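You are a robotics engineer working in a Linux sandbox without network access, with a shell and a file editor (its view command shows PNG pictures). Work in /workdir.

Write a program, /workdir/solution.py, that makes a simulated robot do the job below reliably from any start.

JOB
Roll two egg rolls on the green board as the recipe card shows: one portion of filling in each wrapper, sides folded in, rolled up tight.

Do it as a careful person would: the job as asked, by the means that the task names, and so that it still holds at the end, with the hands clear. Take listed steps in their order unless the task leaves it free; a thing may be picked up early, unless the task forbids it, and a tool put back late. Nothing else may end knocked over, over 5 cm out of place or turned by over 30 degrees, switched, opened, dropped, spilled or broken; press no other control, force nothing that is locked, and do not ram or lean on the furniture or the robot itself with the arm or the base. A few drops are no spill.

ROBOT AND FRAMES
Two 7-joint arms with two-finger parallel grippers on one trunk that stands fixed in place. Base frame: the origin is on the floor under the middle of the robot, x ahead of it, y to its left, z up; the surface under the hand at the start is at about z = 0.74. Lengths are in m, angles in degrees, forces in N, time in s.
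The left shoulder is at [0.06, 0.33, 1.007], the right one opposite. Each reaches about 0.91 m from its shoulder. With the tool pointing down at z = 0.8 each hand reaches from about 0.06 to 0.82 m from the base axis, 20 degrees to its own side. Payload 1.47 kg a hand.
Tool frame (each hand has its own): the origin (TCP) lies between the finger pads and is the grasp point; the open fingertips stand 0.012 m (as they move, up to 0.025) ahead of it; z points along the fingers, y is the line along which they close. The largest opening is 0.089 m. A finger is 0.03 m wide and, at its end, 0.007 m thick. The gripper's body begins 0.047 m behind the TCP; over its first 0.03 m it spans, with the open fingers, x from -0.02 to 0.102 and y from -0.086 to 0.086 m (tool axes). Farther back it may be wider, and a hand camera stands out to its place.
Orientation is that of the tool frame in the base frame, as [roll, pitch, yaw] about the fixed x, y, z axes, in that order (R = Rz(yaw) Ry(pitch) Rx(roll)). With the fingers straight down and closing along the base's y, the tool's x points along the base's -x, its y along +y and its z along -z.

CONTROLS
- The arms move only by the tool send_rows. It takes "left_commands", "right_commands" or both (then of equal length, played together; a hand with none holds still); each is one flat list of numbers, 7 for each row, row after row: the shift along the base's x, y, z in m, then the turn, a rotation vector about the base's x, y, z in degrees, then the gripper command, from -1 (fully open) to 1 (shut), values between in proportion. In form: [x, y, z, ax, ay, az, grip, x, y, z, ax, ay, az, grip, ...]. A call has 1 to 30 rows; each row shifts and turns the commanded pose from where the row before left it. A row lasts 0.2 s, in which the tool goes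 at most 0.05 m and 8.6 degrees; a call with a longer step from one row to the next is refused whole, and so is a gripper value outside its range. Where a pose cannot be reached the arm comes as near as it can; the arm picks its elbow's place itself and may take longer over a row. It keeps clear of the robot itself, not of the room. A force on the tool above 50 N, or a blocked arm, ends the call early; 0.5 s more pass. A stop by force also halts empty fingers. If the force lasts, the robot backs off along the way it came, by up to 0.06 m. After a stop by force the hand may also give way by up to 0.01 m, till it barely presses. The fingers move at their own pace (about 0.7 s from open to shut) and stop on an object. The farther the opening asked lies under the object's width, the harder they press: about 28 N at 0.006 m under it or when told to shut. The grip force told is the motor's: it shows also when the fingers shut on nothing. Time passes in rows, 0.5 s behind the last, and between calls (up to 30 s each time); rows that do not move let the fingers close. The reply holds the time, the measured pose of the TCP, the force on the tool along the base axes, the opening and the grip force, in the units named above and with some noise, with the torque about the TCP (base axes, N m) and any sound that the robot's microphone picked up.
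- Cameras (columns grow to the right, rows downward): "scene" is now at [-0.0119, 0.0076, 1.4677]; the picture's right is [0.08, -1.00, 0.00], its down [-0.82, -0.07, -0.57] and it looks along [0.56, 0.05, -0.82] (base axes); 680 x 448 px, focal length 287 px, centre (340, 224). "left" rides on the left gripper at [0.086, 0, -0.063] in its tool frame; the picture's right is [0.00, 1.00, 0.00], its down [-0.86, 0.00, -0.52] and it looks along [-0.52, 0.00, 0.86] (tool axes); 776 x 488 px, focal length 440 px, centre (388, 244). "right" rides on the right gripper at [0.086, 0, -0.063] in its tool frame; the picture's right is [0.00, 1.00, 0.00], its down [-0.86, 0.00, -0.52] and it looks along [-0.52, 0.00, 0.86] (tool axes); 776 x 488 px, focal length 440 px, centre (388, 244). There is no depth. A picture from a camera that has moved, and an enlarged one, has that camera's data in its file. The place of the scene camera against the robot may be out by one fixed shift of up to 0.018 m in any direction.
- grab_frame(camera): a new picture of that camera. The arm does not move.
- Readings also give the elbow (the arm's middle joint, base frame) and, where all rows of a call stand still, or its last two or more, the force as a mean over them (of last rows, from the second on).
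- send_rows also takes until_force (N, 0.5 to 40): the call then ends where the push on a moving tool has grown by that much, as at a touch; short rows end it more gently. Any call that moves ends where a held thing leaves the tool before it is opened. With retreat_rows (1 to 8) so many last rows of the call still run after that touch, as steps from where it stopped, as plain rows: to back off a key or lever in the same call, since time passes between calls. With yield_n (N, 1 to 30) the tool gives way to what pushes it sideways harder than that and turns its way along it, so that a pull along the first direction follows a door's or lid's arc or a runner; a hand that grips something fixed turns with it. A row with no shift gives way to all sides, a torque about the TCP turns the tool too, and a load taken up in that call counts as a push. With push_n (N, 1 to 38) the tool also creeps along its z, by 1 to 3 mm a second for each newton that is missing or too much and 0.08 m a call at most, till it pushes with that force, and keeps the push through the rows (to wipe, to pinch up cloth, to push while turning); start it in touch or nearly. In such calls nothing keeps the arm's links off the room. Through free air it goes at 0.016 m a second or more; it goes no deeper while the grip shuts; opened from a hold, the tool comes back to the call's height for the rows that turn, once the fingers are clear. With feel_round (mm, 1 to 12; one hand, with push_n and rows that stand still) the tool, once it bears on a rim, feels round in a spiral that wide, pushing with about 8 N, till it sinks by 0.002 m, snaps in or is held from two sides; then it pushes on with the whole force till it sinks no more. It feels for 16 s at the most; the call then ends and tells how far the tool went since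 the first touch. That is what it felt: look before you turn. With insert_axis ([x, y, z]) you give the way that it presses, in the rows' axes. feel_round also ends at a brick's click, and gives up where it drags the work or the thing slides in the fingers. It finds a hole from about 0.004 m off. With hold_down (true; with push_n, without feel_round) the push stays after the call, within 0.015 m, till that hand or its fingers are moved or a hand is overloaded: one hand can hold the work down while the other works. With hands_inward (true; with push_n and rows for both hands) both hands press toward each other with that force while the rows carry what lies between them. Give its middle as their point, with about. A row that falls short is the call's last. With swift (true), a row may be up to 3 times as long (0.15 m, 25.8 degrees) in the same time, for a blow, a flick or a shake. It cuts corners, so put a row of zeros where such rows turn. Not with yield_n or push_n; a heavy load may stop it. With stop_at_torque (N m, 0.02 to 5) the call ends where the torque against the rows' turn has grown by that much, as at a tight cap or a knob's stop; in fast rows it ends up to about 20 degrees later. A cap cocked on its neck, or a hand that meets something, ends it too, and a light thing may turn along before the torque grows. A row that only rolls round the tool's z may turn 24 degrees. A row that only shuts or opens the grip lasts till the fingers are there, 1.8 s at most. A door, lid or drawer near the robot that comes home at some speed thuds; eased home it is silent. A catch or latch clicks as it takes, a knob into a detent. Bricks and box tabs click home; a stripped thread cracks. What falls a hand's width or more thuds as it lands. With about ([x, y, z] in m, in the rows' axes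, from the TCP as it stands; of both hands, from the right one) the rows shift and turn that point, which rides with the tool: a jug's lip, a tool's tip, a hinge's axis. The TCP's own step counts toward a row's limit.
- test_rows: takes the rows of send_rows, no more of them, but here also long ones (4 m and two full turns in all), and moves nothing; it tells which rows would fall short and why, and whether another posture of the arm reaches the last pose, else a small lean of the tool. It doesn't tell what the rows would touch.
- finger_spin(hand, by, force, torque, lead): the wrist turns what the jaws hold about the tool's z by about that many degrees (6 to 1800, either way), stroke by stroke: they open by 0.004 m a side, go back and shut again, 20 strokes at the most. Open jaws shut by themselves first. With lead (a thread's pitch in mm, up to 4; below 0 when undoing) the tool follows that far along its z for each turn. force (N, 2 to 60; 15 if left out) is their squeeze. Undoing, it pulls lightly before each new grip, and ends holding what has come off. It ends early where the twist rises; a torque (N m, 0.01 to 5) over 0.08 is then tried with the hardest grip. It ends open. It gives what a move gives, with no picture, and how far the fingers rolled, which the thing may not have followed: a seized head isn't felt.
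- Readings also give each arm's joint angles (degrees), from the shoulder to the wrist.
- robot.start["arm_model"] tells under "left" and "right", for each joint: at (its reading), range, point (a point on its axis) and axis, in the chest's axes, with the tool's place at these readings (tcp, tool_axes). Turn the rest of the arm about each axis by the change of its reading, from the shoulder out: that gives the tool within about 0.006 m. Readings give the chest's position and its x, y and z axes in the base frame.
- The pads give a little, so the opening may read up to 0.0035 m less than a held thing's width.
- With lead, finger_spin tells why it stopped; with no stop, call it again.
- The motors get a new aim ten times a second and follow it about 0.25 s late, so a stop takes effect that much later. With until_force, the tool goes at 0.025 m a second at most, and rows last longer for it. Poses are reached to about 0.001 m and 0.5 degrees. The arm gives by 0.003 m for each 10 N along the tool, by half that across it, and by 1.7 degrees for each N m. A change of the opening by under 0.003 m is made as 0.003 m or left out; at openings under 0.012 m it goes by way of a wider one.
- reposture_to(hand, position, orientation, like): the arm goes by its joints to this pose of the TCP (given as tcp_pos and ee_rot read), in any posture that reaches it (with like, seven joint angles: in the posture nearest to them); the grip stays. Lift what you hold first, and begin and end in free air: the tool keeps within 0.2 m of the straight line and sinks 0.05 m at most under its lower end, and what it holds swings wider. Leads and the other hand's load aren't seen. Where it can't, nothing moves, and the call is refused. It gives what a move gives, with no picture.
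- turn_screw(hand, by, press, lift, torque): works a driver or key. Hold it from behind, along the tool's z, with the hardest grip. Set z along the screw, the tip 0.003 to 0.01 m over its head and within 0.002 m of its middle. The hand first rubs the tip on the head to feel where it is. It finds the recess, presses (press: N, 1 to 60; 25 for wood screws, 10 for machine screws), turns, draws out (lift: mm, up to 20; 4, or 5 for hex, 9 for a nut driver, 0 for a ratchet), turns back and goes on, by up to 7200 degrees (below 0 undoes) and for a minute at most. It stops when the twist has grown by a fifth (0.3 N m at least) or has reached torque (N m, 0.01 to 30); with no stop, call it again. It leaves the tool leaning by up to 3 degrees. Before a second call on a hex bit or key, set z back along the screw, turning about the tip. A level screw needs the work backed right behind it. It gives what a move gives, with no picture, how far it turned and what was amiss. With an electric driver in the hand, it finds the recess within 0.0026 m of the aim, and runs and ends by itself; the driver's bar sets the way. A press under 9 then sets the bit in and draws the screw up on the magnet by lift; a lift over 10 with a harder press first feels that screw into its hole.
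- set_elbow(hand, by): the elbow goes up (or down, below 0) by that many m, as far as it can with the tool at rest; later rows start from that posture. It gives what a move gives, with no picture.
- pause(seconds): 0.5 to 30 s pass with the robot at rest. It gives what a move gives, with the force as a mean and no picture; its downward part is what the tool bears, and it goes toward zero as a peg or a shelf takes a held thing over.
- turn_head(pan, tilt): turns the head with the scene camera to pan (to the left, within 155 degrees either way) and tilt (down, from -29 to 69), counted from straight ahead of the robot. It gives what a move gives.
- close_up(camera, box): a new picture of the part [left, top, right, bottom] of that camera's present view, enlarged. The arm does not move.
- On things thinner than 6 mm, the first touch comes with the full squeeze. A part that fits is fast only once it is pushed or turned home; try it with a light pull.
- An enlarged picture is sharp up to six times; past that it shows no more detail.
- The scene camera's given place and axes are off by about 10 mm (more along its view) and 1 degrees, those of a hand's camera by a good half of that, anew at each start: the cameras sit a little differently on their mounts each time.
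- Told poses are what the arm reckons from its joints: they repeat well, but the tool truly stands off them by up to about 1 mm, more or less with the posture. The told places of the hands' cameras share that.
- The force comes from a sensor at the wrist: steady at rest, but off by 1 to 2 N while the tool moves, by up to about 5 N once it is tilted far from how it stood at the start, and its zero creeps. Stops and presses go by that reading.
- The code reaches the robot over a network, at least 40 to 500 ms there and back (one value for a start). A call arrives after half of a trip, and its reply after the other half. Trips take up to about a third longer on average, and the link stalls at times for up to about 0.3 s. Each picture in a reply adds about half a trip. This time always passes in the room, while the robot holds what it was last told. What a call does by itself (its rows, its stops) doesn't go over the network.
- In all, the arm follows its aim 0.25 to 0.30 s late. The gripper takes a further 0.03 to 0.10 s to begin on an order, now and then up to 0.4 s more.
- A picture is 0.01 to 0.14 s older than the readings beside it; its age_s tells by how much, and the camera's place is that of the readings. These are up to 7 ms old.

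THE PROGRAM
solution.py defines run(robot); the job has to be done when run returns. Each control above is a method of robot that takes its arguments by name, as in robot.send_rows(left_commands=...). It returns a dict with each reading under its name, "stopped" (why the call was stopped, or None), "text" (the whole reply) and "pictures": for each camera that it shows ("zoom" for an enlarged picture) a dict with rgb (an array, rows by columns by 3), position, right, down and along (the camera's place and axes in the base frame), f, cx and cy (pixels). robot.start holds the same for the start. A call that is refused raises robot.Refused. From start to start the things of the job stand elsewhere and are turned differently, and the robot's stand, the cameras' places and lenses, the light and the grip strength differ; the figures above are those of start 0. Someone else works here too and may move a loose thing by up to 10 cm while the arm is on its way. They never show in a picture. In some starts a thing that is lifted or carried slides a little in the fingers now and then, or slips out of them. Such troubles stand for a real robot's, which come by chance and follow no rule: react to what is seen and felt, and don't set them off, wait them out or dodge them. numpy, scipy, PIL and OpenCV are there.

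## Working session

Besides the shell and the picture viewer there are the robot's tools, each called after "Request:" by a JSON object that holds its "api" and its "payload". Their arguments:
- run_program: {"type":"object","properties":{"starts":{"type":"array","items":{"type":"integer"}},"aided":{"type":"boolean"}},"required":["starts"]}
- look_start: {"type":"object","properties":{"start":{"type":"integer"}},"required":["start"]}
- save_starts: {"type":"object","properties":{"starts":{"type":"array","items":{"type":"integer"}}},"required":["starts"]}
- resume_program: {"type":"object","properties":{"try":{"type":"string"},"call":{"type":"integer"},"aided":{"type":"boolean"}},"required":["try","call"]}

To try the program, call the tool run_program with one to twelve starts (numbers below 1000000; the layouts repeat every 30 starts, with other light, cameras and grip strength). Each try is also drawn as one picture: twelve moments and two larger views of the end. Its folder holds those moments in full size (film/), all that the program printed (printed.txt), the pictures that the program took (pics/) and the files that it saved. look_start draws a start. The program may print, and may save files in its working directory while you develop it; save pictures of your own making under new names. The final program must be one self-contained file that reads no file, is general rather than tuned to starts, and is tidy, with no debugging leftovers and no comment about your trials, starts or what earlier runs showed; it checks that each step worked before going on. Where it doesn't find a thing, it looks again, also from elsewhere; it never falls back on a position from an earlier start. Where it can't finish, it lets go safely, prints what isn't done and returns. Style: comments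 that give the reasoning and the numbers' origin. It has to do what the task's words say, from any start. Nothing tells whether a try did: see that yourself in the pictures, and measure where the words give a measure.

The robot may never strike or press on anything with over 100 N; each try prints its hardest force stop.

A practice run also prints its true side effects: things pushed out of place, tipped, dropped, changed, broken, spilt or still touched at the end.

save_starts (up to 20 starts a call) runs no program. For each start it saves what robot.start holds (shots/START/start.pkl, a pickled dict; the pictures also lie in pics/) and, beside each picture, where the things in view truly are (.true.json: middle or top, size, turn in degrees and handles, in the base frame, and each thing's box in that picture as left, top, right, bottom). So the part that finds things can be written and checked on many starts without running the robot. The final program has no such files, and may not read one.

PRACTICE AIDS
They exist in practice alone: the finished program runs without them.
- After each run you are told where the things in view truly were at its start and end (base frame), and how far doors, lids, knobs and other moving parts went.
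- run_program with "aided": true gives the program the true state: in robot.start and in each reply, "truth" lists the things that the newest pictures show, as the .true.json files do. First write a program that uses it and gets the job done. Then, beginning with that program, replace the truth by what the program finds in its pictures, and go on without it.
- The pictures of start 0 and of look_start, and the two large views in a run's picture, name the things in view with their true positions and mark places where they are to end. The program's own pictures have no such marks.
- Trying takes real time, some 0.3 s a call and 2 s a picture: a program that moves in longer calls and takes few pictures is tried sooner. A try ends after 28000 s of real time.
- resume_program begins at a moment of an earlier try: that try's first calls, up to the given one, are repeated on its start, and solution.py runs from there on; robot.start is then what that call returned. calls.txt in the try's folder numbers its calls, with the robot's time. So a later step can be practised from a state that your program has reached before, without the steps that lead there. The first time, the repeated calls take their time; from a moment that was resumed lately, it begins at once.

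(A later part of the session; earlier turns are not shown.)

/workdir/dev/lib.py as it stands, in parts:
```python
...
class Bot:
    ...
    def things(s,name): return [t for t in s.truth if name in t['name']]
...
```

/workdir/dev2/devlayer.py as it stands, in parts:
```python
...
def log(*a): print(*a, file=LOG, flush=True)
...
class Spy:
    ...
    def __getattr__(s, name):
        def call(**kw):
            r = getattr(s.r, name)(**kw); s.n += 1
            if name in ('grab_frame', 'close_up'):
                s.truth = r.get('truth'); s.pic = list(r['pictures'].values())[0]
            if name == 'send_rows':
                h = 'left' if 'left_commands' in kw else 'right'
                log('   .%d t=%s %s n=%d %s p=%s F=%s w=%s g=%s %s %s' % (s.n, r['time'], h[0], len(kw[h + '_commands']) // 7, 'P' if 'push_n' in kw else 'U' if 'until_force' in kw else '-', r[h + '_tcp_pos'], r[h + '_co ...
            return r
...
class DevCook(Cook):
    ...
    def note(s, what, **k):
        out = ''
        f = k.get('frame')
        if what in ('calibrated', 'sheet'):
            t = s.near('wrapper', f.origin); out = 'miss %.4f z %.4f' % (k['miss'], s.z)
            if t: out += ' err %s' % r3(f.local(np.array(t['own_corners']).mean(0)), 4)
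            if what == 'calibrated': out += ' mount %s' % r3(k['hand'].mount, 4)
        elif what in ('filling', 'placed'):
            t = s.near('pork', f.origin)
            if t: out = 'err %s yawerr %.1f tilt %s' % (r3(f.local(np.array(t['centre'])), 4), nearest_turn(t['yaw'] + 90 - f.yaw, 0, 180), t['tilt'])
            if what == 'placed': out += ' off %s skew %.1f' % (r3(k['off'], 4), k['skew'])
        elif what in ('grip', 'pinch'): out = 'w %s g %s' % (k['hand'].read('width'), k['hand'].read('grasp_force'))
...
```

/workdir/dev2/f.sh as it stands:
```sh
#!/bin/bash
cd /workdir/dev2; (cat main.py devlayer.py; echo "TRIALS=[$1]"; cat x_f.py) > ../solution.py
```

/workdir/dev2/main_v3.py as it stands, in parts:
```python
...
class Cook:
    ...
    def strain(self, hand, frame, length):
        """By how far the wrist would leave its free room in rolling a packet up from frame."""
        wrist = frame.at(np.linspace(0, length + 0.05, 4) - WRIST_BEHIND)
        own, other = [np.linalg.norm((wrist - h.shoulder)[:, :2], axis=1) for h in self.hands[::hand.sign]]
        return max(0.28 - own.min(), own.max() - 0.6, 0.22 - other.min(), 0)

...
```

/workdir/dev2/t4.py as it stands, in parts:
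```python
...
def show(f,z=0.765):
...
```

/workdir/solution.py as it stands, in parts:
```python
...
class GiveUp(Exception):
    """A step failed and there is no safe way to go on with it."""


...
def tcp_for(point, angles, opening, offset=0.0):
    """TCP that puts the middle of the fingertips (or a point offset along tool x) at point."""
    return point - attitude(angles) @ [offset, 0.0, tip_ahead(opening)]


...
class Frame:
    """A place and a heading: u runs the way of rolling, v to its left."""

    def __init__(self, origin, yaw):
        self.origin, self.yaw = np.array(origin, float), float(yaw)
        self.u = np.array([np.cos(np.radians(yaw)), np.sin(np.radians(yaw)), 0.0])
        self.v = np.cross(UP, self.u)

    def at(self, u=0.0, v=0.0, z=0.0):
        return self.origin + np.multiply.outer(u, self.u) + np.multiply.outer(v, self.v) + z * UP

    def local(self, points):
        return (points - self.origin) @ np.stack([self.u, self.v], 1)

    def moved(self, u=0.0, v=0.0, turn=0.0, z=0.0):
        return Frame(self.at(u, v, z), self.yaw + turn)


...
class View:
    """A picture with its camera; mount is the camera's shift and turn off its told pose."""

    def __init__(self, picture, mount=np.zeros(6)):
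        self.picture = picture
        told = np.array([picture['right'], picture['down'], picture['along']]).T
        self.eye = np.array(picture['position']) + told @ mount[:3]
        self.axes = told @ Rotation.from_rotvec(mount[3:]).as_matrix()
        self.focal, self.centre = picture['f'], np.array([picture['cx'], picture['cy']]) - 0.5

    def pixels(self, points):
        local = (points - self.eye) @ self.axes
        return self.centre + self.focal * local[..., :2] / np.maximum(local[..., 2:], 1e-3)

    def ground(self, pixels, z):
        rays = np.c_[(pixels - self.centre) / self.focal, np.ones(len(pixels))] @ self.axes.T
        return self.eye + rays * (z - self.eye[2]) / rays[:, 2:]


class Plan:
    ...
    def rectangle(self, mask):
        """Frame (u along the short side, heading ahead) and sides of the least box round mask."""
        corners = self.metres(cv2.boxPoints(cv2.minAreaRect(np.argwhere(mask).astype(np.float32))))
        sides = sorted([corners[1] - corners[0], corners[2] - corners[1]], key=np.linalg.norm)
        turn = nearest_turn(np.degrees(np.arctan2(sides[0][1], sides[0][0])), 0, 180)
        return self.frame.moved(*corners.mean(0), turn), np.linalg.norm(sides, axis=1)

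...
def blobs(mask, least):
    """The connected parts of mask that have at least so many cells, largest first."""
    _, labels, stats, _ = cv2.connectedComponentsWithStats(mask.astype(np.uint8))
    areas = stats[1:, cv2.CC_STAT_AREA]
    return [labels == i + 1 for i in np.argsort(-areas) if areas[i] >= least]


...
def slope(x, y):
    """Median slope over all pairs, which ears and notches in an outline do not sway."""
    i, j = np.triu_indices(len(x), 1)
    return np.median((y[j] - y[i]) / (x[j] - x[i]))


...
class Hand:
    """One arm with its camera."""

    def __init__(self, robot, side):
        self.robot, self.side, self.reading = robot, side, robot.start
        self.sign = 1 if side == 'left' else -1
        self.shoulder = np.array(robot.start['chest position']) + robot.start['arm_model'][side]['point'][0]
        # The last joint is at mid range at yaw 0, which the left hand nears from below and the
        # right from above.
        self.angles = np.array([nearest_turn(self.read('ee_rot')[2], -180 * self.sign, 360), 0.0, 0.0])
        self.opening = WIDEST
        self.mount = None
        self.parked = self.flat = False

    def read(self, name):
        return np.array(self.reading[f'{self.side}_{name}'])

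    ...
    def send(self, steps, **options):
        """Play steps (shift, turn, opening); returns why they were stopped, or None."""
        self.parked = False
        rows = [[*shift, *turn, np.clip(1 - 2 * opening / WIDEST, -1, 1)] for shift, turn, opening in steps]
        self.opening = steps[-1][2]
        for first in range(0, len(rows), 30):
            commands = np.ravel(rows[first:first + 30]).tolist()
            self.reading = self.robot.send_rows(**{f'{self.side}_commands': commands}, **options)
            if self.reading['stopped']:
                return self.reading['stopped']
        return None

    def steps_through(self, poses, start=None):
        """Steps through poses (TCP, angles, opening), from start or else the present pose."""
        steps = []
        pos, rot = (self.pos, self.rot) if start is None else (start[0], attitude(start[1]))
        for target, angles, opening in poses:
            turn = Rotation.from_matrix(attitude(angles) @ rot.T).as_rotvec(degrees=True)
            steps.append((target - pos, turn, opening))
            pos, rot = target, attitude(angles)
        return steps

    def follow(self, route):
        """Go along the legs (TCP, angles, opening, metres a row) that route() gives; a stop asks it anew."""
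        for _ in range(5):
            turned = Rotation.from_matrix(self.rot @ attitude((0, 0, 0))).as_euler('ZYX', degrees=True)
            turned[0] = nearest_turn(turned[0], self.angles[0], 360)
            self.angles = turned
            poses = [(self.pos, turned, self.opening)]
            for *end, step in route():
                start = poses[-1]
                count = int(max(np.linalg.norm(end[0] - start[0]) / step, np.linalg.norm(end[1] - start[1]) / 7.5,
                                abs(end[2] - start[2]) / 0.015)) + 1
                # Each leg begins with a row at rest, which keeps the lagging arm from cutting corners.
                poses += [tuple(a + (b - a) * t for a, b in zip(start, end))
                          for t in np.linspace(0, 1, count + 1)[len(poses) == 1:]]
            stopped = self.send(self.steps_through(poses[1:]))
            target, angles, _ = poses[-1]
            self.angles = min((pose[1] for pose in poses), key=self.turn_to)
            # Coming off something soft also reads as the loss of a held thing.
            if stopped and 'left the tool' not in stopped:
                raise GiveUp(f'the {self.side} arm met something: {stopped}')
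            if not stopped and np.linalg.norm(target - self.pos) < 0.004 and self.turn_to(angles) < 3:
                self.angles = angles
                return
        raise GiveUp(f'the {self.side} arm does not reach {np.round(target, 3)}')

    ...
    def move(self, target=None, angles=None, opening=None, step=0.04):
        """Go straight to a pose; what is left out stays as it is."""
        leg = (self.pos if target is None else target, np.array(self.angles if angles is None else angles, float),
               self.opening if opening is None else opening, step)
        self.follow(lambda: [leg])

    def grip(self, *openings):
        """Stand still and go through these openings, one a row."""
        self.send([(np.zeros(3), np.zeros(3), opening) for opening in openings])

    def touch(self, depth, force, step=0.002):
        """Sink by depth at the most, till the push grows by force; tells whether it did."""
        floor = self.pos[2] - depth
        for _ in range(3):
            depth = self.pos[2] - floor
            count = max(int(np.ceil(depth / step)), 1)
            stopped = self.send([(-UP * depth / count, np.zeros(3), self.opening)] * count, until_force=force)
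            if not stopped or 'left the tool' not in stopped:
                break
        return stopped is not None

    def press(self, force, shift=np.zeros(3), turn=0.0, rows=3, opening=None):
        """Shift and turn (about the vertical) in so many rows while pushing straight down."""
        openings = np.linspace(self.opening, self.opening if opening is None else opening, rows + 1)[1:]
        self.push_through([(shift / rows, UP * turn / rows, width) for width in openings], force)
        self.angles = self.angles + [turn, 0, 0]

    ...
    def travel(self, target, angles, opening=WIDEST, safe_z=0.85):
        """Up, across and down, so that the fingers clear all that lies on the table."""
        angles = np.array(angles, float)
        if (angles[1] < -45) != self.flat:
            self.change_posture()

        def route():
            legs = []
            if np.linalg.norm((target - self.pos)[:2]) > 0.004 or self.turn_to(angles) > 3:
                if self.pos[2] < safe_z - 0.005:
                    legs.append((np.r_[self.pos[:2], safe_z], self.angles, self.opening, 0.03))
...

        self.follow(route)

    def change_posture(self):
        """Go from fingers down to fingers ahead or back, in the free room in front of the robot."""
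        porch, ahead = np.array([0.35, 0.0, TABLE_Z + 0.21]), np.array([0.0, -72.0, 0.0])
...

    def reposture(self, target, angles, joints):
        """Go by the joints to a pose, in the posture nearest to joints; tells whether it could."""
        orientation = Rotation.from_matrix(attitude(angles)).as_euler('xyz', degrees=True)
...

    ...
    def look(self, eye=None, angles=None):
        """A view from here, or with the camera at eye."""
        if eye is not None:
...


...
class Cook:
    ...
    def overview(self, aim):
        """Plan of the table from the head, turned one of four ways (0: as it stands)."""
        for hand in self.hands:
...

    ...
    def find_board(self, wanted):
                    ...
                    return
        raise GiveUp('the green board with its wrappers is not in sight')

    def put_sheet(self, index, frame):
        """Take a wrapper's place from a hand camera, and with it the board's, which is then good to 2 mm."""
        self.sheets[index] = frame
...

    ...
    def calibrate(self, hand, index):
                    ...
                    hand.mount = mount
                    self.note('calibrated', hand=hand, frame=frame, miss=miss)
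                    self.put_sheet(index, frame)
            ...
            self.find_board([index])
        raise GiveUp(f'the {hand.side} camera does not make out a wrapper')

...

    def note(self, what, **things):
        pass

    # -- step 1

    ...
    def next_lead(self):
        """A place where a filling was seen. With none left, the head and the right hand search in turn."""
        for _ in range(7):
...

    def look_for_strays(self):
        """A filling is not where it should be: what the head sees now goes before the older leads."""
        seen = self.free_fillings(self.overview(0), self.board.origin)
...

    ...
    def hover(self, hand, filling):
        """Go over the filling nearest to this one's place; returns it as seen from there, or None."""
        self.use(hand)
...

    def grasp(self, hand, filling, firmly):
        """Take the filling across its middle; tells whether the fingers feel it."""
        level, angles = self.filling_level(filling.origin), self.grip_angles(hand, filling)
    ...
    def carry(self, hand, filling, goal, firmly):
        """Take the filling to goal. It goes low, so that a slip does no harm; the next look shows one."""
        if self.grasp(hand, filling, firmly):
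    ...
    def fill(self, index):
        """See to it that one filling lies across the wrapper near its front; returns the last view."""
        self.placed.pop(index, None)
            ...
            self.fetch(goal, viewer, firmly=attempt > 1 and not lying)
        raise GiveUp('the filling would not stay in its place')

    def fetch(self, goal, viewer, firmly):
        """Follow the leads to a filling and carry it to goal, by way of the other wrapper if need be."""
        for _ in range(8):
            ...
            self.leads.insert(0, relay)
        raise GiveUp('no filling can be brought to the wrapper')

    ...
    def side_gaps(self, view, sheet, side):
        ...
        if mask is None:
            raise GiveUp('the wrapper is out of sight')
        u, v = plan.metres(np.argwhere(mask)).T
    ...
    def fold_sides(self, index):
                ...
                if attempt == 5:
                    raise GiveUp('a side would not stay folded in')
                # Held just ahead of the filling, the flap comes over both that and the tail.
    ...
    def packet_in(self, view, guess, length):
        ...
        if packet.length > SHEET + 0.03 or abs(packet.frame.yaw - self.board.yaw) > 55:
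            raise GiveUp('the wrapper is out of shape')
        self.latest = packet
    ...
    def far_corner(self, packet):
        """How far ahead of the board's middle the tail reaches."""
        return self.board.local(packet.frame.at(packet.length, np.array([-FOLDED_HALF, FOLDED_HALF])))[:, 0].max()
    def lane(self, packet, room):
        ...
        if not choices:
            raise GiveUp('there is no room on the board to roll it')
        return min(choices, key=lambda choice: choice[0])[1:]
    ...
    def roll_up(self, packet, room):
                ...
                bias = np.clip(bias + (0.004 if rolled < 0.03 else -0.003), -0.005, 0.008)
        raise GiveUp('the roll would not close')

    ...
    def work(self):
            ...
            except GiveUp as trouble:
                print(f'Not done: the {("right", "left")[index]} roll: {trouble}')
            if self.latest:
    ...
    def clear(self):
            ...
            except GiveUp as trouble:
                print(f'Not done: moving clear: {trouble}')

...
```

```bash
cd /workdir/dev2; cp main.py main_v6.py; cat > main.py <<'EOF'
"""Roll two egg rolls on the green board, by the four steps of the recipe card.

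1. A filling is laid across each wrapper, near its front edge.
2. Each side of the wrapper is pinched up and folded to the middle, and the folds are pressed flat.
3. The hand is laid nearly level on the front of the packet and rolls it away from the robot, as a
   plank rolls a log, stroke by stroke.
4. Short strokes go on till the seam lies underneath.

A hand camera looks after every step, and what it shows decides the next. Lengths are in m, angles
in degrees, forces in N.
"""
import itertools
import re

import cv2
import numpy as np
from scipy.optimize import least_squares
from scipy.spatial.transform import Rotation

UP = np.array([0.0, 0.0, 1.0])

# Sizes of the things. Two square wrappers lie side by side, evenly about the board's middle.
TABLE_Z = 0.74
BOARD_HALF = np.array([0.14, 0.265])
BOARD_THICK = 0.012
BOARD_Z = TABLE_Z + BOARD_THICK
DISH_Z = TABLE_Z + 0.005
SHEET = 0.215
SHEET_THICK = 0.002
SHEET_PITCH = 0.25
FILLING_HEIGHT = 0.023                      # it is 0.095 long and 0.029 wide

# Sizes that follow from them.
FRONT_GAP = 0.0265                          # front edge to filling's middle: a lip of 0.012 to tuck under
FOLDED_HALF = 0.055                         # sides that meet in the middle halve the wrapper's width
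ROLL_RADIUS = 0.019                         # the filling's mean radius and three layers of wrapper
CLOSED = 0.06                               # a roll is 0.05 across, so one shorter than this has no tail
STATIONS = np.arange(-0.09, 0.091, 0.01)    # where along a wrapper its sides are measured

# The robot.
WIDEST = 0.0888
FINGER_HALF = 0.015
CAMERA_IN_TOOL = np.array([0.086, 0.0, -0.063])
REACH = 0.68                                # level distance from the shoulder, fingers down, with some to spare
NEAREST_X = 0.29                            # any nearer, and a level hand's wrist comes up against the trunk
WRIST_BEHIND = 0.24                         # from the fingertips back to the wrist's joints
CLEAR_Z = BOARD_Z + 0.085                   # the tallest thing on the board, a standing flap, is 0.06 high
PARKED_POSTURE = [0, -45, -30, 140, -20, 80, -20]
LEVEL_POSTURE = [67, 10, 5, 145, -95, 70, 150]

# Fingers that come off soft dough also end a call with these words, though nothing was lost.
LET_GO = 'left the tool'


class GiveUp(Exception):
    """A step failed and there is no safe way to go on with it."""


# ---------------------------------------------------------------- geometry

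def attitude(angles):
    """Tool orientation for (yaw, pitch, roll). All zero is fingers down; pitch -90 is fingers ahead."""
    return Rotation.from_euler('ZYX', angles, degrees=True).as_matrix() @ np.diag([1.0, -1.0, -1.0])


def tip_ahead(opening):
    """How far the fingertips stand ahead of the TCP: they swing on links, from 0.012 (open) to 0.025."""
    sideways = 0.0355 - (WIDEST - opening) / 2
    return np.sqrt(0.055 ** 2 - sideways ** 2) - 0.030


def tcp_for(point, angles, opening, offset=0.0):
    """TCP that puts the middle of the fingertips (or a point offset along tool x) at point."""
    return point - attitude(angles) @ [offset, 0.0, tip_ahead(opening)]


def nearest_turn(angle, to, period):
    """The angle, give or take whole periods, that lies nearest to another."""
    return to + (angle - to + period / 2) % period - period / 2


def slope(x, y):
    """Median slope over all pairs, which ears and notches in an outline do not sway."""
    i, j = np.triu_indices(len(x), 1)
    return np.median((y[j] - y[i]) / (x[j] - x[i]))


class Frame:
    """A place and a heading: u runs the way of rolling, v to its left."""

    def __init__(self, origin, yaw):
        self.origin, self.yaw = np.array(origin, float), float(yaw)
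        self.u = np.array([np.cos(np.radians(yaw)), np.sin(np.radians(yaw)), 0.0])
        self.v = np.cross(UP, self.u)

    def at(self, u=0.0, v=0.0, z=0.0):
        return self.origin + np.multiply.outer(u, self.u) + np.multiply.outer(v, self.v) + z * UP

    def local(self, points):
        return (points - self.origin) @ np.stack([self.u, self.v], 1)

    def moved(self, u=0.0, v=0.0, turn=0.0, z=0.0):
        return Frame(self.at(u, v, z), self.yaw + turn)

    def gap_to(self, other):
        return np.linalg.norm(self.local(other.origin))


# ---------------------------------------------------------------- seeing

def morph(mask, operation, size):
    disc = cv2.getStructuringElement(cv2.MORPH_ELLIPSE, (size, size))
    return cv2.morphologyEx(mask.astype(np.uint8), operation, disc) > 0


def blobs(mask, least):
    """The connected parts of mask that have at least so many cells, largest first."""
    _, labels, stats, _ = cv2.connectedComponentsWithStats(mask.astype(np.uint8))
    areas = stats[1:, cv2.CC_STAT_AREA]
    return [labels == i + 1 for i in np.argsort(-areas) if areas[i] >= least]


def hull(mask):
    """Mask of the convex hull round all but the specks of mask."""
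    inside, parts = np.zeros(mask.shape, np.uint8), blobs(mask, 400)
    if parts:
        cells = np.argwhere(np.any(parts, axis=0))[:, ::-1]
        cv2.fillConvexPoly(inside, cv2.convexHull(cells.astype(np.int32)), 1)
    return inside > 0


class View:
    """A picture with its camera; mount is the camera's shift and turn off its told pose."""

    def __init__(self, picture, mount=np.zeros(6)):
        self.picture = picture
        told = np.array([picture['right'], picture['down'], picture['along']]).T
        self.eye = np.array(picture['position']) + told @ mount[:3]
        self.axes = told @ Rotation.from_rotvec(mount[3:]).as_matrix()
        self.focal, self.centre = picture['f'], np.array([picture['cx'], picture['cy']]) - 0.5

    def pixels(self, points):
        local = (points - self.eye) @ self.axes
        return self.centre + self.focal * local[..., :2] / np.maximum(local[..., 2:], 1e-3)

    def ground(self, pixels, z):
        """Where the pixels' rays meet the level z."""
        rays = np.c_[(pixels - self.centre) / self.focal, np.ones(len(pixels))] @ self.axes.T
        return self.eye + rays * (z - self.eye[2]) / rays[:, 2:]


class Plan:
    """A view redrawn from above on the level of a frame, in cells of 1 mm: rows along u, columns along v."""

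    def __init__(self, view, frame, half):
        self.frame, self.half = frame, np.array(half)
        u, v = np.meshgrid(*[np.arange(-h, h, 0.001) for h in half], indexing='ij')
        pixels = view.pixels(frame.at(u, v)).astype(np.float32)
        rgb = cv2.remap(np.array(view.picture['rgb'], np.float32), pixels, None, cv2.INTER_LINEAR)
        red, green, blue = np.log(cv2.GaussianBlur(rgb, (0, 0), 0.8) + 4).transpose(2, 0, 1)
        # Colour ratios hold in light and shade. ln(R/G) is -0.5 on the board, 0.1 on a wrapper.
        self.board = (red - green < -0.2) & (green - blue > -0.15)
        # The fingers are nearly black, as is all outside the picture.
        self.lit = green > np.log(48)
        # Pink: red over green, less the yellowness that wrapper and wood have too.
        self.pink = red - green - 0.6 * (green - blue)

    def metres(self, cells):
        return np.asarray(cells) * 0.001 - self.half

    def rectangle(self, mask):
        """Frame (u along the short side, heading ahead) and sides of the least box round mask."""
        corners = self.metres(cv2.boxPoints(cv2.minAreaRect(np.argwhere(mask).astype(np.float32))))
        sides = sorted([corners[1] - corners[0], corners[2] - corners[1]], key=np.linalg.norm)
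        turn = nearest_turn(np.degrees(np.arctan2(sides[0][1], sides[0][0])), 0, 180)
        return self.frame.moved(*corners.mean(0), turn), np.linalg.norm(sides, axis=1)

    def dough(self):
        """Mask of the wrapper nearest the plan's middle, or None. Even rolled up it covers 5000 cells."""
        pieces = blobs(morph(hull(self.board) & self.lit & ~self.board, cv2.MORPH_OPEN, 5), 3000)
        middle = self.half * 1000
        return min(pieces, key=lambda piece: np.linalg.norm(np.argwhere(piece).mean(0) - middle), default=None)

    def pink_mask(self):
        """Cells that are pinker than what lies around them (a filling: by 0.1 to 0.3), and by how much."""
        smooth = cv2.GaussianBlur(np.where(self.lit, np.maximum(self.pink, -0.05), 0), (0, 0), 1.5)
        levels = np.clip((smooth + 0.1) * 500, 0, 255).astype(np.uint8)
        # A median over three times the filling's width gives the ground, whatever the colour cast.
        excess = (levels.astype(float) - cv2.medianBlur(levels, 91)) / 500
        # Closing bridges the shreds of green and white in the meat.
        return morph((excess > 0.07) & self.lit, cv2.MORPH_CLOSE, 11), excess

    def fillings(self):
        """Frames of all pink things of a filling's size, v along their length."""
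        mask, excess = self.pink_mask()
        found = []
        for blob in blobs(morph(mask, cv2.MORPH_OPEN, 5), 1000):
            frame, (width, length) = self.rectangle(blob)
            if 0.018 < width < 0.045 and 0.075 < length < 0.115 and np.percentile(excess[blob], 85) > 0.12:
                found.append(frame)
        return found


def sheet_outline(view, guess):
    """First fit of a flat wrapper near guess and the pixels where it borders on the board, or None."""
    plan = Plan(view, guess.moved(z=SHEET_THICK / 2), (0.2, 0.2))
    sheet = plan.dough()
    if sheet is None or not 0.8 < sheet.sum() * 1e-6 / SHEET ** 2 < 1.15:
        return None
    frame, _ = plan.rectangle(sheet)
    border = (sheet & morph(plan.board, cv2.MORPH_DILATE, 3)) | (plan.board & morph(sheet, cv2.MORPH_DILATE, 3))
    pixels = view.pixels(plan.frame.at(*plan.metres(np.argwhere(border)[::4]).T))
    return Frame(frame.at(z=-SHEET_THICK / 2), nearest_turn(frame.yaw, guess.yaw, 90)), pixels


def fit_square(views, outlines, start, mount=None):
    """Fit the wrapper's square to its outline in some views, and the camera's mount if none is given.

    Returns the frame, the mount and the typical miss.
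    """
    spread = np.array([0.005] * 3 + [0.01] * 3)   # a hand camera sits off by 5 mm and 0.01 rad

    def unpack(x):
        return start.moved(x[0], x[1], 100 * x[2]), x[3:] if mount is None else mount

    def misses(x):
        frame, camera = unpack(x)
        points = [View(view.picture, camera).ground(pixels, BOARD_Z + SHEET_THICK / 2)
                  for view, pixels in zip(views, outlines)]
        return np.abs(frame.local(np.vstack(points))).max(1) - SHEET / 2

    def costs(x):
        # Neighbouring pixels err alike, so all together count as 60 readings good to 1 mm. Far
        # misses count less.
        off = misses(x) / 0.001
        return np.r_[off / (1 + off ** 2) ** 0.25 * np.sqrt(60 / len(off)), unpack(x)[1] / spread]

    best = least_squares(costs, np.zeros(9 if mount is None else 3), x_scale=0.01).x
    return (*unpack(best), np.percentile(np.abs(misses(best)), 75))


def side_gaps(view, sheet, side):
    """The wrapper's frame, and how far out from its middle line one side (1 left, -1 right) lies at STATIONS.

    Folding drags the wrapper about, so the frame is taken anew from the far edge and the other side.
    """
    plan = Plan(view, sheet.moved(z=SHEET_THICK), (0.2, 0.2))
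    mask = plan.dough()
    if mask is None:
        raise GiveUp('the wrapper is out of sight')
    u, v = plan.metres(np.argwhere(mask)).T
    this, other = [np.array([np.max(way * v[np.abs(u - a) < 0.003], initial=0) for a in STATIONS])
                   for way in (side, -side)]
    other_is_flat = np.median(other) > 0.085
    middle = side * ((SHEET / 2 if other_is_flat else FOLDED_HALF) - other)
    turn = slope(STATIONS, middle)
    shift = np.median(middle - turn * STATIONS)
    far = np.median([np.max(u[np.abs(v - shift - b) < 0.003], initial=0) for b in (-0.03, 0, 0.03)])
    return sheet.moved(far - SHEET / 2, shift, np.degrees(turn)), this - side * (shift + turn * STATIONS)


class Packet:
    """A folded or part-rolled wrapper as seen from above, found from a guess at its frame and length.

    frame: at the middle of its near end, heading along it. length: from there to the far edge.
    width: across the filling. tail_off: v of the far edge's middle. pink: (u, v) of bare filling.
    """

    def __init__(self, view, frame, length):
        # Each pass redraws the view square to the heading that the last one found.
        for _ in range(3):
            # The outline that counts is that of the roll, at about the filling's middle height.
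            plan = Plan(view, frame.moved(u=length / 2, z=0.015), (0.2, 0.16))
            mask = plan.dough()
            if mask is None:
                raise GiveUp('the wrapper is out of sight')
            cells = np.argwhere(mask)
            u, v = plan.metres(cells).T
            head = v[u < np.percentile(u, 0.5) + 0.05]
            middle = (head.min() + head.max()) / 2
            # The ends of the roll are ragged, so near and far edge are taken from the middle 0.07.
            columns = np.unique(cells[np.abs(v - middle) < 0.035, 1])[::2]
            if len(columns) < 20:
                raise GiveUp('the wrapper is out of shape')
            first = mask[:, columns].argmax(0)
            last = len(mask) - 1 - mask[::-1, columns].argmax(0)
            # A long packet shows its heading best by its centre line, a short one by its near edge.
            rows = np.arange(int(np.median(first)) + 10, int(np.median(last)) - 10, 2)
            if len(rows) > 80:
                turn = slope(rows, np.array([np.flatnonzero(mask[row]).mean() for row in rows]))
            else:
                turn = -slope(columns, first)
            near, far = np.median([first, last], axis=1) * 0.001 - plan.half[0]
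            # The far edge lies on the board, so it is sighted down to that level.
            edge = view.ground(view.pixels(plan.frame.at(far, middle))[None], BOARD_Z + 2 * SHEET_THICK)[0]
            frame = plan.frame.moved(near, middle, np.degrees(np.arctan(turn)), z=-0.015)
            length = frame.local(edge)[0]
        self.frame, self.length = frame, length
        self.width = head.max() - head.min()
        self.tail_off = np.mean(v[u > far - 0.02]) - middle
        spots = blobs(plan.pink_mask()[0] & mask, 400)
        self.pink = frame.local(plan.frame.at(*plan.metres(np.argwhere(spots[0])).T)) if spots else None

    def corners(self):
        return [self.frame.at(u, v) for u in (0, self.length) for v in (-self.width / 2, self.width / 2)]


# ---------------------------------------------------------------- moving

class Hand:
    """One arm with its camera."""

    def __init__(self, robot, side):
        self.robot, self.side, self.reading = robot, side, robot.start
        self.sign = 1 if side == 'left' else -1
        self.shoulder = np.array(robot.start['chest position']) + robot.start['arm_model'][side]['point'][0]
        # The last joint is at mid range at yaw 0, which the left hand nears from below and the
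        # right from above.
        self.angles = np.array([nearest_turn(self.read('ee_rot')[2], -180 * self.sign, 360), 0.0, 0.0])
        self.opening = WIDEST
        self.mount = np.zeros(6)
        self.parked = self.level = False

    def read(self, name):
        return np.array(self.reading[f'{self.side}_{name}'])

    @property
    def pos(self):
        return self.read('tcp_pos')

    @property
    def rot(self):
        return Rotation.from_euler('xyz', self.read('ee_rot'), degrees=True).as_matrix()

    @property
    def tip(self):
        return self.pos + self.rot[:, 2] * tip_ahead(self.read('width'))

    def reaches(self, point):
        return 0.2 < np.linalg.norm((point - self.shoulder)[:2]) < REACH

    def turn_to(self, angles):
        return np.degrees(Rotation.from_matrix(attitude(angles) @ self.rot.T).magnitude())

    def send(self, steps, **options):
        """Play steps (shift, turn, opening); returns why they were stopped, or None."""
        self.parked = False
        rows = [[*shift, *turn, np.clip(1 - 2 * opening / WIDEST, -1, 1)] for shift, turn, opening in steps]
        self.opening = steps[-1][2]
        for first in range(0, len(rows), 30):
            commands = np.ravel(rows[first:first + 30]).tolist()
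            try:
                self.reading = self.robot.send_rows(**{f'{self.side}_commands': commands}, **options)
            except self.robot.Refused as refusal:
                raise GiveUp(f'the {self.side} arm refused a move: {refusal}') from None
            if self.reading['stopped']:
                return self.reading['stopped']
        return None

    def steps_through(self, poses, start=None):
        """Steps through poses (TCP, angles, opening), from start or else the present pose."""
        steps = []
        pos, rot = (self.pos, self.rot) if start is None else (start[0], attitude(start[1]))
        for target, angles, opening in poses:
            turn = Rotation.from_matrix(attitude(angles) @ rot.T).as_rotvec(degrees=True)
            steps.append((target - pos, turn, opening))
            pos, rot = target, attitude(angles)
        return steps

    def follow(self, route):
        """Go along the legs (TCP, angles, opening, metres a row) that route() gives; a stop asks it anew."""
        for _ in range(5):
            turned = Rotation.from_matrix(self.rot @ attitude((0, 0, 0))).as_euler('ZYX', degrees=True)
            turned[0] = nearest_turn(turned[0], self.angles[0], 360)
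            self.angles = turned
            poses = [(self.pos, turned, self.opening)]
            for *end, step in route():
                start = poses[-1]
                # A row may turn by 8.6 degrees, and the fingers go 0.025 in its time.
                count = int(max(np.linalg.norm(end[0] - start[0]) / step, np.linalg.norm(end[1] - start[1]) / 7.5,
                                abs(end[2] - start[2]) / 0.015)) + 1
                # Later legs begin with a row at rest, which keeps the lagging arm from cutting corners.
                poses += [tuple(a + (b - a) * t for a, b in zip(start, end))
                          for t in np.linspace(0, 1, count + 1)[len(poses) == 1:]]
            stopped = self.send(self.steps_through(poses[1:]))
            target, angles, _ = poses[-1]
            self.angles = min((pose[1] for pose in poses), key=self.turn_to)
            if stopped and LET_GO not in stopped:
                raise GiveUp(f'the {self.side} arm met something: {stopped}')
            if not stopped and np.linalg.norm(target - self.pos) < 0.004 and self.turn_to(angles) < 3:
                self.angles = angles
                return
        raise GiveUp(f'the {self.side} arm does not reach {np.round(target, 3)}')

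    def move(self, target, angles=None, opening=None, step=0.04):
        """Go straight to a pose; what is left out stays as it is."""
        leg = (target, np.array(self.angles if angles is None else angles, float),
               self.opening if opening is None else opening, step)
        self.follow(lambda: [leg])

    def grip(self, *openings):
        """Stand still and go through these openings, one a row."""
        self.send([(np.zeros(3), np.zeros(3), opening) for opening in openings])

    def touch(self, depth, force):
        """Sink by depth at the most, till the push grows by force; tells whether it did."""
        floor = self.pos[2] - depth
        for _ in range(3):
            depth = self.pos[2] - floor
            # A stop takes effect a row late, so the rows are short: 2 mm.
            count = max(int(np.ceil(depth / 0.002)), 1)
            stopped = self.send([(-UP * depth / count, np.zeros(3), self.opening)] * count, until_force=force)
            if not stopped or LET_GO not in stopped:
                break
        return stopped is not None

    def press(self, force, shift=np.zeros(3), turn=0.0, rows=3, opening=None):
        """Shift and turn (about the vertical) in so many rows while pushing straight down."""
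        openings = np.linspace(self.opening, self.opening if opening is None else opening, rows + 1)[1:]
        self.push_through([(shift / rows, UP * turn / rows, width) for width in openings], force)
        self.angles = self.angles + [turn, 0, 0]

    def push_through(self, steps, force):
        """Play steps while pushing straight down; after a harmless stop, go on with the next row."""
        while steps:
            stopped = self.send(steps[:30], push_n=float(force), insert_axis=[0, 0, -1])
            if stopped and LET_GO not in stopped:
                raise GiveUp(f'the {self.side} arm met something: {stopped}')
            row = re.search(r'row (\d+)', stopped or '')
            steps = steps[max(int(row[1]), 1) if row else 30:]

    def travel(self, target, angles, opening=WIDEST, safe_z=CLEAR_Z + 0.013):
        """Up, across and down, so that the fingers clear all that lies on the table."""
        angles = np.array(angles, float)
        if (angles[1] < -45) != self.level:
            self.change_posture()

        def route():
            legs = []
            if np.linalg.norm((target - self.pos)[:2]) > 0.004 or self.turn_to(angles) > 3:
                if self.pos[2] < safe_z - 0.005:
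                    legs.append((np.r_[self.pos[:2], safe_z], self.angles, self.opening, 0.03))
                legs.append((np.r_[target[:2], max(target[2], safe_z)], angles, opening, 0.04))
            return legs + [(target, angles, opening, 0.02)]

        self.follow(route)

    def change_posture(self):
        """Go from fingers down to fingers ahead or back, in the free room in front of the robot."""
        porch, ahead = np.array([0.35, 0.0, TABLE_Z + 0.21]), np.array([0.0, -72.0, 0.0])
        self.travel(porch, ahead if self.level else (0, 0, 0), safe_z=TABLE_Z + 0.15)
        if self.level:
            self.move(porch, (0, 0, 0))
        # Left to itself the arm would hang its wrist into the table or swing its elbow back into the
        # head's mast. The level posture has both on top, and rows keep them there.
        elif not self.reposture(porch, ahead, LEVEL_POSTURE):
            self.move(porch, ahead)
        self.level = not self.level

    def reposture(self, target, angles, joints):
        """Go by the joints to a pose, in the posture nearest to joints; tells whether it could."""
        orientation = Rotation.from_matrix(attitude(angles)).as_euler('xyz', degrees=True)
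        try:
            self.reading = self.robot.reposture_to(hand=self.side, position=target.tolist(),
                                                   orientation=orientation.tolist(), like=joints)
        except self.robot.Refused:
            return False
        self.angles = np.array(angles, float)
        return True

    def park(self):
        """Go out of the head's view and the other arm's way."""
        if self.parked:
            return
        # Things are only ever held low over the table, so this is the place to let go of them.
        if self.opening < 0.04:
            self.grip(0.045, 0.045)
        place = np.array([0.27, 0.53 * self.sign, TABLE_Z + 0.28])
        try:
            self.travel(place, (0, 0, 0), safe_z=TABLE_Z + 0.17)
        except GiveUp:
            if not self.reposture(place, (0, 0, 0), PARKED_POSTURE):
                raise
        self.parked, self.level = True, False

    def look(self, eye=None, angles=None):
        """A view from here, or with the camera at eye."""
        if eye is not None:
            self.travel(eye - attitude(angles) @ CAMERA_IN_TOOL, angles)
        return View(self.robot.grab_frame(camera=self.side)['pictures'][self.side], self.mount)

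    def look_at_sheet(self, frame, yaw=None):
        """A view from 0.3 over frame, which takes in a whole wrapper between and beyond the fingers."""
        yaw = frame.yaw if yaw is None else yaw
        return self.look(Frame(frame.origin, yaw).at(u=0.06, z=0.3), (yaw, -15, 0))


# ---------------------------------------------------------------- the job

class Cook:
    """The recipe. Wrapper 0 is the right one, wrapper 1 the left."""

    def __init__(self, robot):
        self.robot = robot
        self.hands = [Hand(robot, 'left'), Hand(robot, 'right')]
        self.board = None
        self.sheets = {}        # frames of the flat wrappers
        self.placed = {}        # fillings that lie where they belong
        self.leads = []         # places where other fillings were seen
        self.searches = itertools.cycle([(self.overview, 0), (self.survey, -0.02), (self.survey, 0.1),
                                         (self.overview, 1), (self.overview, 2), (self.overview, 3)])
        self.packets = {}       # the folded wrappers as last seen
        self.index = 0          # the wrapper being folded or rolled

    def note(self, what, **things):
        pass

    def use(self, hand):
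        """One hand works at a time; the other is parked."""
        for other in self.hands:
            if other is not hand:
                other.park()
        return hand

    def nearest_hand(self, point):
        return min(self.hands, key=lambda hand: np.linalg.norm(point - hand.shoulder))

    # -- finding the board and the wrappers

    def overview(self, aim):
        """Plan of the table from the head, turned one of four ways (0: as it stands)."""
        self.use(None)
        if aim:
            self.robot.turn_head(pan=(0, -25, 25)[aim - 1], tilt=52)
        view = View(self.robot.grab_frame(camera='scene')['pictures']['scene'])
        # The plan spans all that the hands can reach.
        return Plan(view, Frame([0.52, 0.05, BOARD_Z], 0), (0.42, 0.65))

    def survey(self, ahead):
        """Plan, from the right hand, of the table beyond the board's right end."""
        spot = self.board.moved(ahead, -0.4)
        return Plan(self.use(self.hands[1]).look_at_sheet(spot), spot, (0.25, 0.3))

    def find_board(self, wanted):
        """Find the board, and on it the flat wrappers that are wanted, to within the head's 0.03."""
        for plan in map(self.overview, range(4)):
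            # Beside two wrappers of 46000 cells each, 56000 cells of the board show.
            for green in blobs(plan.board, 20000)[:1]:
                board, size = plan.rectangle(green)
                patches = blobs(morph(hull(green) & ~green, cv2.MORPH_OPEN, 15), 30000)
                frames = [plan.rectangle(patch)[0] for patch in patches]
                sheets = {int(board.local(f.origin)[1] > 0): Frame(f.origin, nearest_turn(f.yaw, board.yaw, 90))
                          for f in frames}
                if np.abs(size - 2 * BOARD_HALF).max() < 0.04 and all(index in sheets for index in wanted):
                    self.board = board
                    self.sheets.update({index: sheets[index] for index in wanted})
                    self.leads = self.free_fillings(plan, board)
                    return
        raise GiveUp('the green board with its wrappers is not in sight')

    def put_sheet(self, index, frame):
        """Take a wrapper's place from a hand camera, and with it the board's, which is then good to 2 mm."""
        self.sheets[index] = frame
        self.board = frame.moved(v=(0.5 - index) * SHEET_PITCH)

    def calibrate(self, hand, index):
        """Find how the hand's camera sits: its error turns with the hand, and the wrapper does not."""
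        self.use(hand)
        for _ in range(3):
            guess = self.sheets[index]
            way = guess.origin - hand.shoulder
            bearing = np.degrees(np.arctan2(way[1], way[0]))
            views = [hand.look_at_sheet(guess, bearing + turn) for turn in (-75, 0, 75)]
            found = [sheet_outline(view, guess) for view in views]
            if all(found):
                frame, mount, miss = fit_square(views, [pixels for _, pixels in found], found[1][0])
                # A pixel spans 0.7 mm here.
                if miss < 0.0012:
                    hand.mount = mount
                    self.note('calibrated', hand=hand, frame=frame, miss=miss)
                    self.put_sheet(index, frame)
                    return
            self.find_board([index])
        raise GiveUp(f'the {hand.side} camera does not make out a wrapper')

    def measure_sheet(self, hand, index):
        """Find a flat wrapper's place anew; returns the view."""
        self.use(hand)
        for _ in range(3):
            view = hand.look_at_sheet(self.sheets[index])
            found = sheet_outline(view, self.sheets[index])
            if found:
                frame, _, miss = fit_square([view], [found[1]], found[0], hand.mount)
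                if miss < 0.002:
                    self.put_sheet(index, frame)
                    self.note('sheet', frame=frame, miss=miss)
                    return view
            self.find_board([index])
        raise GiveUp('the wrapper does not lie flat and in sight')

    # -- step 1: filling near the front

    def floor_under(self, point):
        """Height of what a filling lies on there: a wrapper, or the dish."""
        return BOARD_Z + SHEET_THICK if (np.abs(self.board.local(point)) < BOARD_HALF).all() else DISH_Z

    def free_fillings(self, plan, near):
        """The fillings in a plan that are in reach and not yet in place, the nearest to a frame first."""
        found = [f for f in plan.fillings() if all(f.gap_to(other) > 0.05 for other in self.placed.values())
                 and any(hand.reaches(f.origin) for hand in self.hands)]
        return sorted(found, key=near.gap_to)

    def next_lead(self):
        """A place where a filling was seen. With none left, the head and the right hand search in turn."""
        for _ in range(7):
            if self.leads:
                return self.leads.pop(0)
            search, where = next(self.searches)
            self.leads = self.free_fillings(search(where), self.board)
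        raise GiveUp('no filling is in sight')

    def look_for_strays(self):
        """A filling is not where it should be: what the head sees now goes before the older leads."""
        seen = self.free_fillings(self.overview(0), self.board)
        self.leads = seen + [old for old in self.leads if all(old.gap_to(new) > 0.04 for new in seen)]

    @staticmethod
    def grip_angles(hand, frame):
        """Fingers across a filling; of the two ways round, that with the camera toward the other arm."""
        return nearest_turn(frame.yaw + 90, -60 * hand.sign, 180), 0, 0

    def hover(self, hand, filling):
        """Go over the filling nearest to this one's place; returns it as seen from there, or None."""
        self.use(hand)
        for _ in range(3):
            floor = self.floor_under(filling.origin)
            hand.travel(np.r_[filling.origin[:2], floor + 0.11], self.grip_angles(hand, filling))
            below = Frame(np.r_[filling.origin[:2], floor + FILLING_HEIGHT / 2], filling.yaw)
            # The plan is wide enough for a filling that someone has moved by 0.1.
            found = self.free_fillings(Plan(hand.look(), below, (0.16, 0.16)), below)
            if not found:
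                self.look_for_strays()
                break
            filling = found[0]
            self.note('filling', frame=filling)
            # Only from nearly straight above does the filling's own height not shift it.
            if filling.gap_to(below) < 0.03:
                return filling
            if not hand.reaches(filling.origin):
                self.leads.insert(0, filling)
                break
        return None

    def grasp(self, hand, filling, firmly):
        """Take the filling across its middle; tells whether the fingers feel it."""
        floor, angles = self.floor_under(filling.origin), self.grip_angles(hand, filling)
        # An opening of 0.048 leaves 0.01 a side, and fits between two fillings in the dish.
        hand.move(tcp_for(filling.at(z=0.025), angles, 0.048), angles, 0.048)
        # The tips grow by 2 mm as they shut, so they stop 4 mm over the floor.
        if hand.touch(hand.tip[2] - floor - 0.004, 1.5):
            hand.move(hand.pos + 0.002 * UP)
        # If they stopped far higher, they stand on something.
        if hand.tip[2] < floor + 0.014:
            # A filling dents from 7 N on, and jaws that meet more than 3 N squeeze with 20 N. So they come
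            # in by their least step of 3 mm, and aim 0.7 mm narrower each time till they just feel it.
            # The narrowest openings are for a filling that stands on edge.
            hand.grip(0.04, 0.036)
            for opening in np.arange(0.0267, 0.0205, -0.0007):
                hand.grip(opening + 0.0062, opening + 0.0031, opening)
                self.note('grip', hand=hand)
                # A hard squeeze eases off as the filling gives, so it is read again.
                if hand.read('grasp_force') > 4:
                    hand.grip(opening, opening)
                if hand.read('grasp_force') > (1.05 if firmly else 0.65):
                    return True
        hand.grip(0.045)
        return False

    def carry(self, hand, filling, goal, firmly):
        """Take the filling to goal. It goes low, so that a slip does no harm; the next look shows one."""
        if self.grasp(hand, filling, firmly):
            over_floor = hand.tip[2] - self.floor_under(hand.tip)
            angles = np.array(self.grip_angles(hand, goal))
            down = tcp_for(goal.at(z=SHEET_THICK + over_floor + 0.0005), angles, hand.opening)
            # This just clears the dish's rim and another filling.
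            high = down[2] + 0.032
            hand.follow(lambda: [(np.r_[hand.pos[:2], high], hand.angles, hand.opening, 0.015),
                                 (np.r_[down[:2], high], angles, hand.opening, 0.025)])
            hand.touch(hand.pos[2] - down[2], 2.5)
            hand.grip(0.032, 0.038, 0.045)
        hand.move(hand.pos + 0.06 * UP, step=0.02)

    def fetch(self, goal, viewer, firmly):
        """Follow the leads to a filling and carry it to goal, by way of the other wrapper if need be."""
        for _ in range(8):
            lead = self.next_lead()
            hand = min((hand for hand in self.hands if hand.reaches(lead.origin)),
                       key=lambda hand: (not hand.reaches(goal.origin), hand is not viewer))
            filling = self.hover(hand, lead)
            if filling is None:
                continue
            # Should the carry fail, the filling is most likely still here.
            self.leads.insert(0, filling)
            if hand.reaches(goal.origin):
                self.carry(hand, filling, goal, firmly)
                return
            if self.placed:
                break
            # Only the other hand reaches the goal: set the filling down where both do.
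            relay = goal.moved(v=hand.sign * SHEET_PITCH)
            self.carry(hand, filling, relay, firmly)
            self.leads.insert(0, relay)
        raise GiveUp('no filling can be brought to the wrapper')

    def fill(self, index):
        """See to it that one filling lies across the wrapper near its front; returns the last view."""
        def on_sheet(filling):
            return np.abs(self.sheets[index].local(filling.origin)).max() < SHEET / 2 + 0.02

        self.placed.pop(index, None)
        mended = 0
        for attempt in range(12):
            viewer = self.nearest_hand(self.sheets[index].origin)
            view = self.measure_sheet(viewer, index)
            goal = self.sheets[index].moved(u=FRONT_GAP - SHEET / 2)
            plan = Plan(view, self.sheets[index].moved(z=SHEET_THICK + FILLING_HEIGHT / 2), (0.2, 0.2))
            lying = [f for f in self.free_fillings(plan, goal) if on_sheet(f)]
            if lying:
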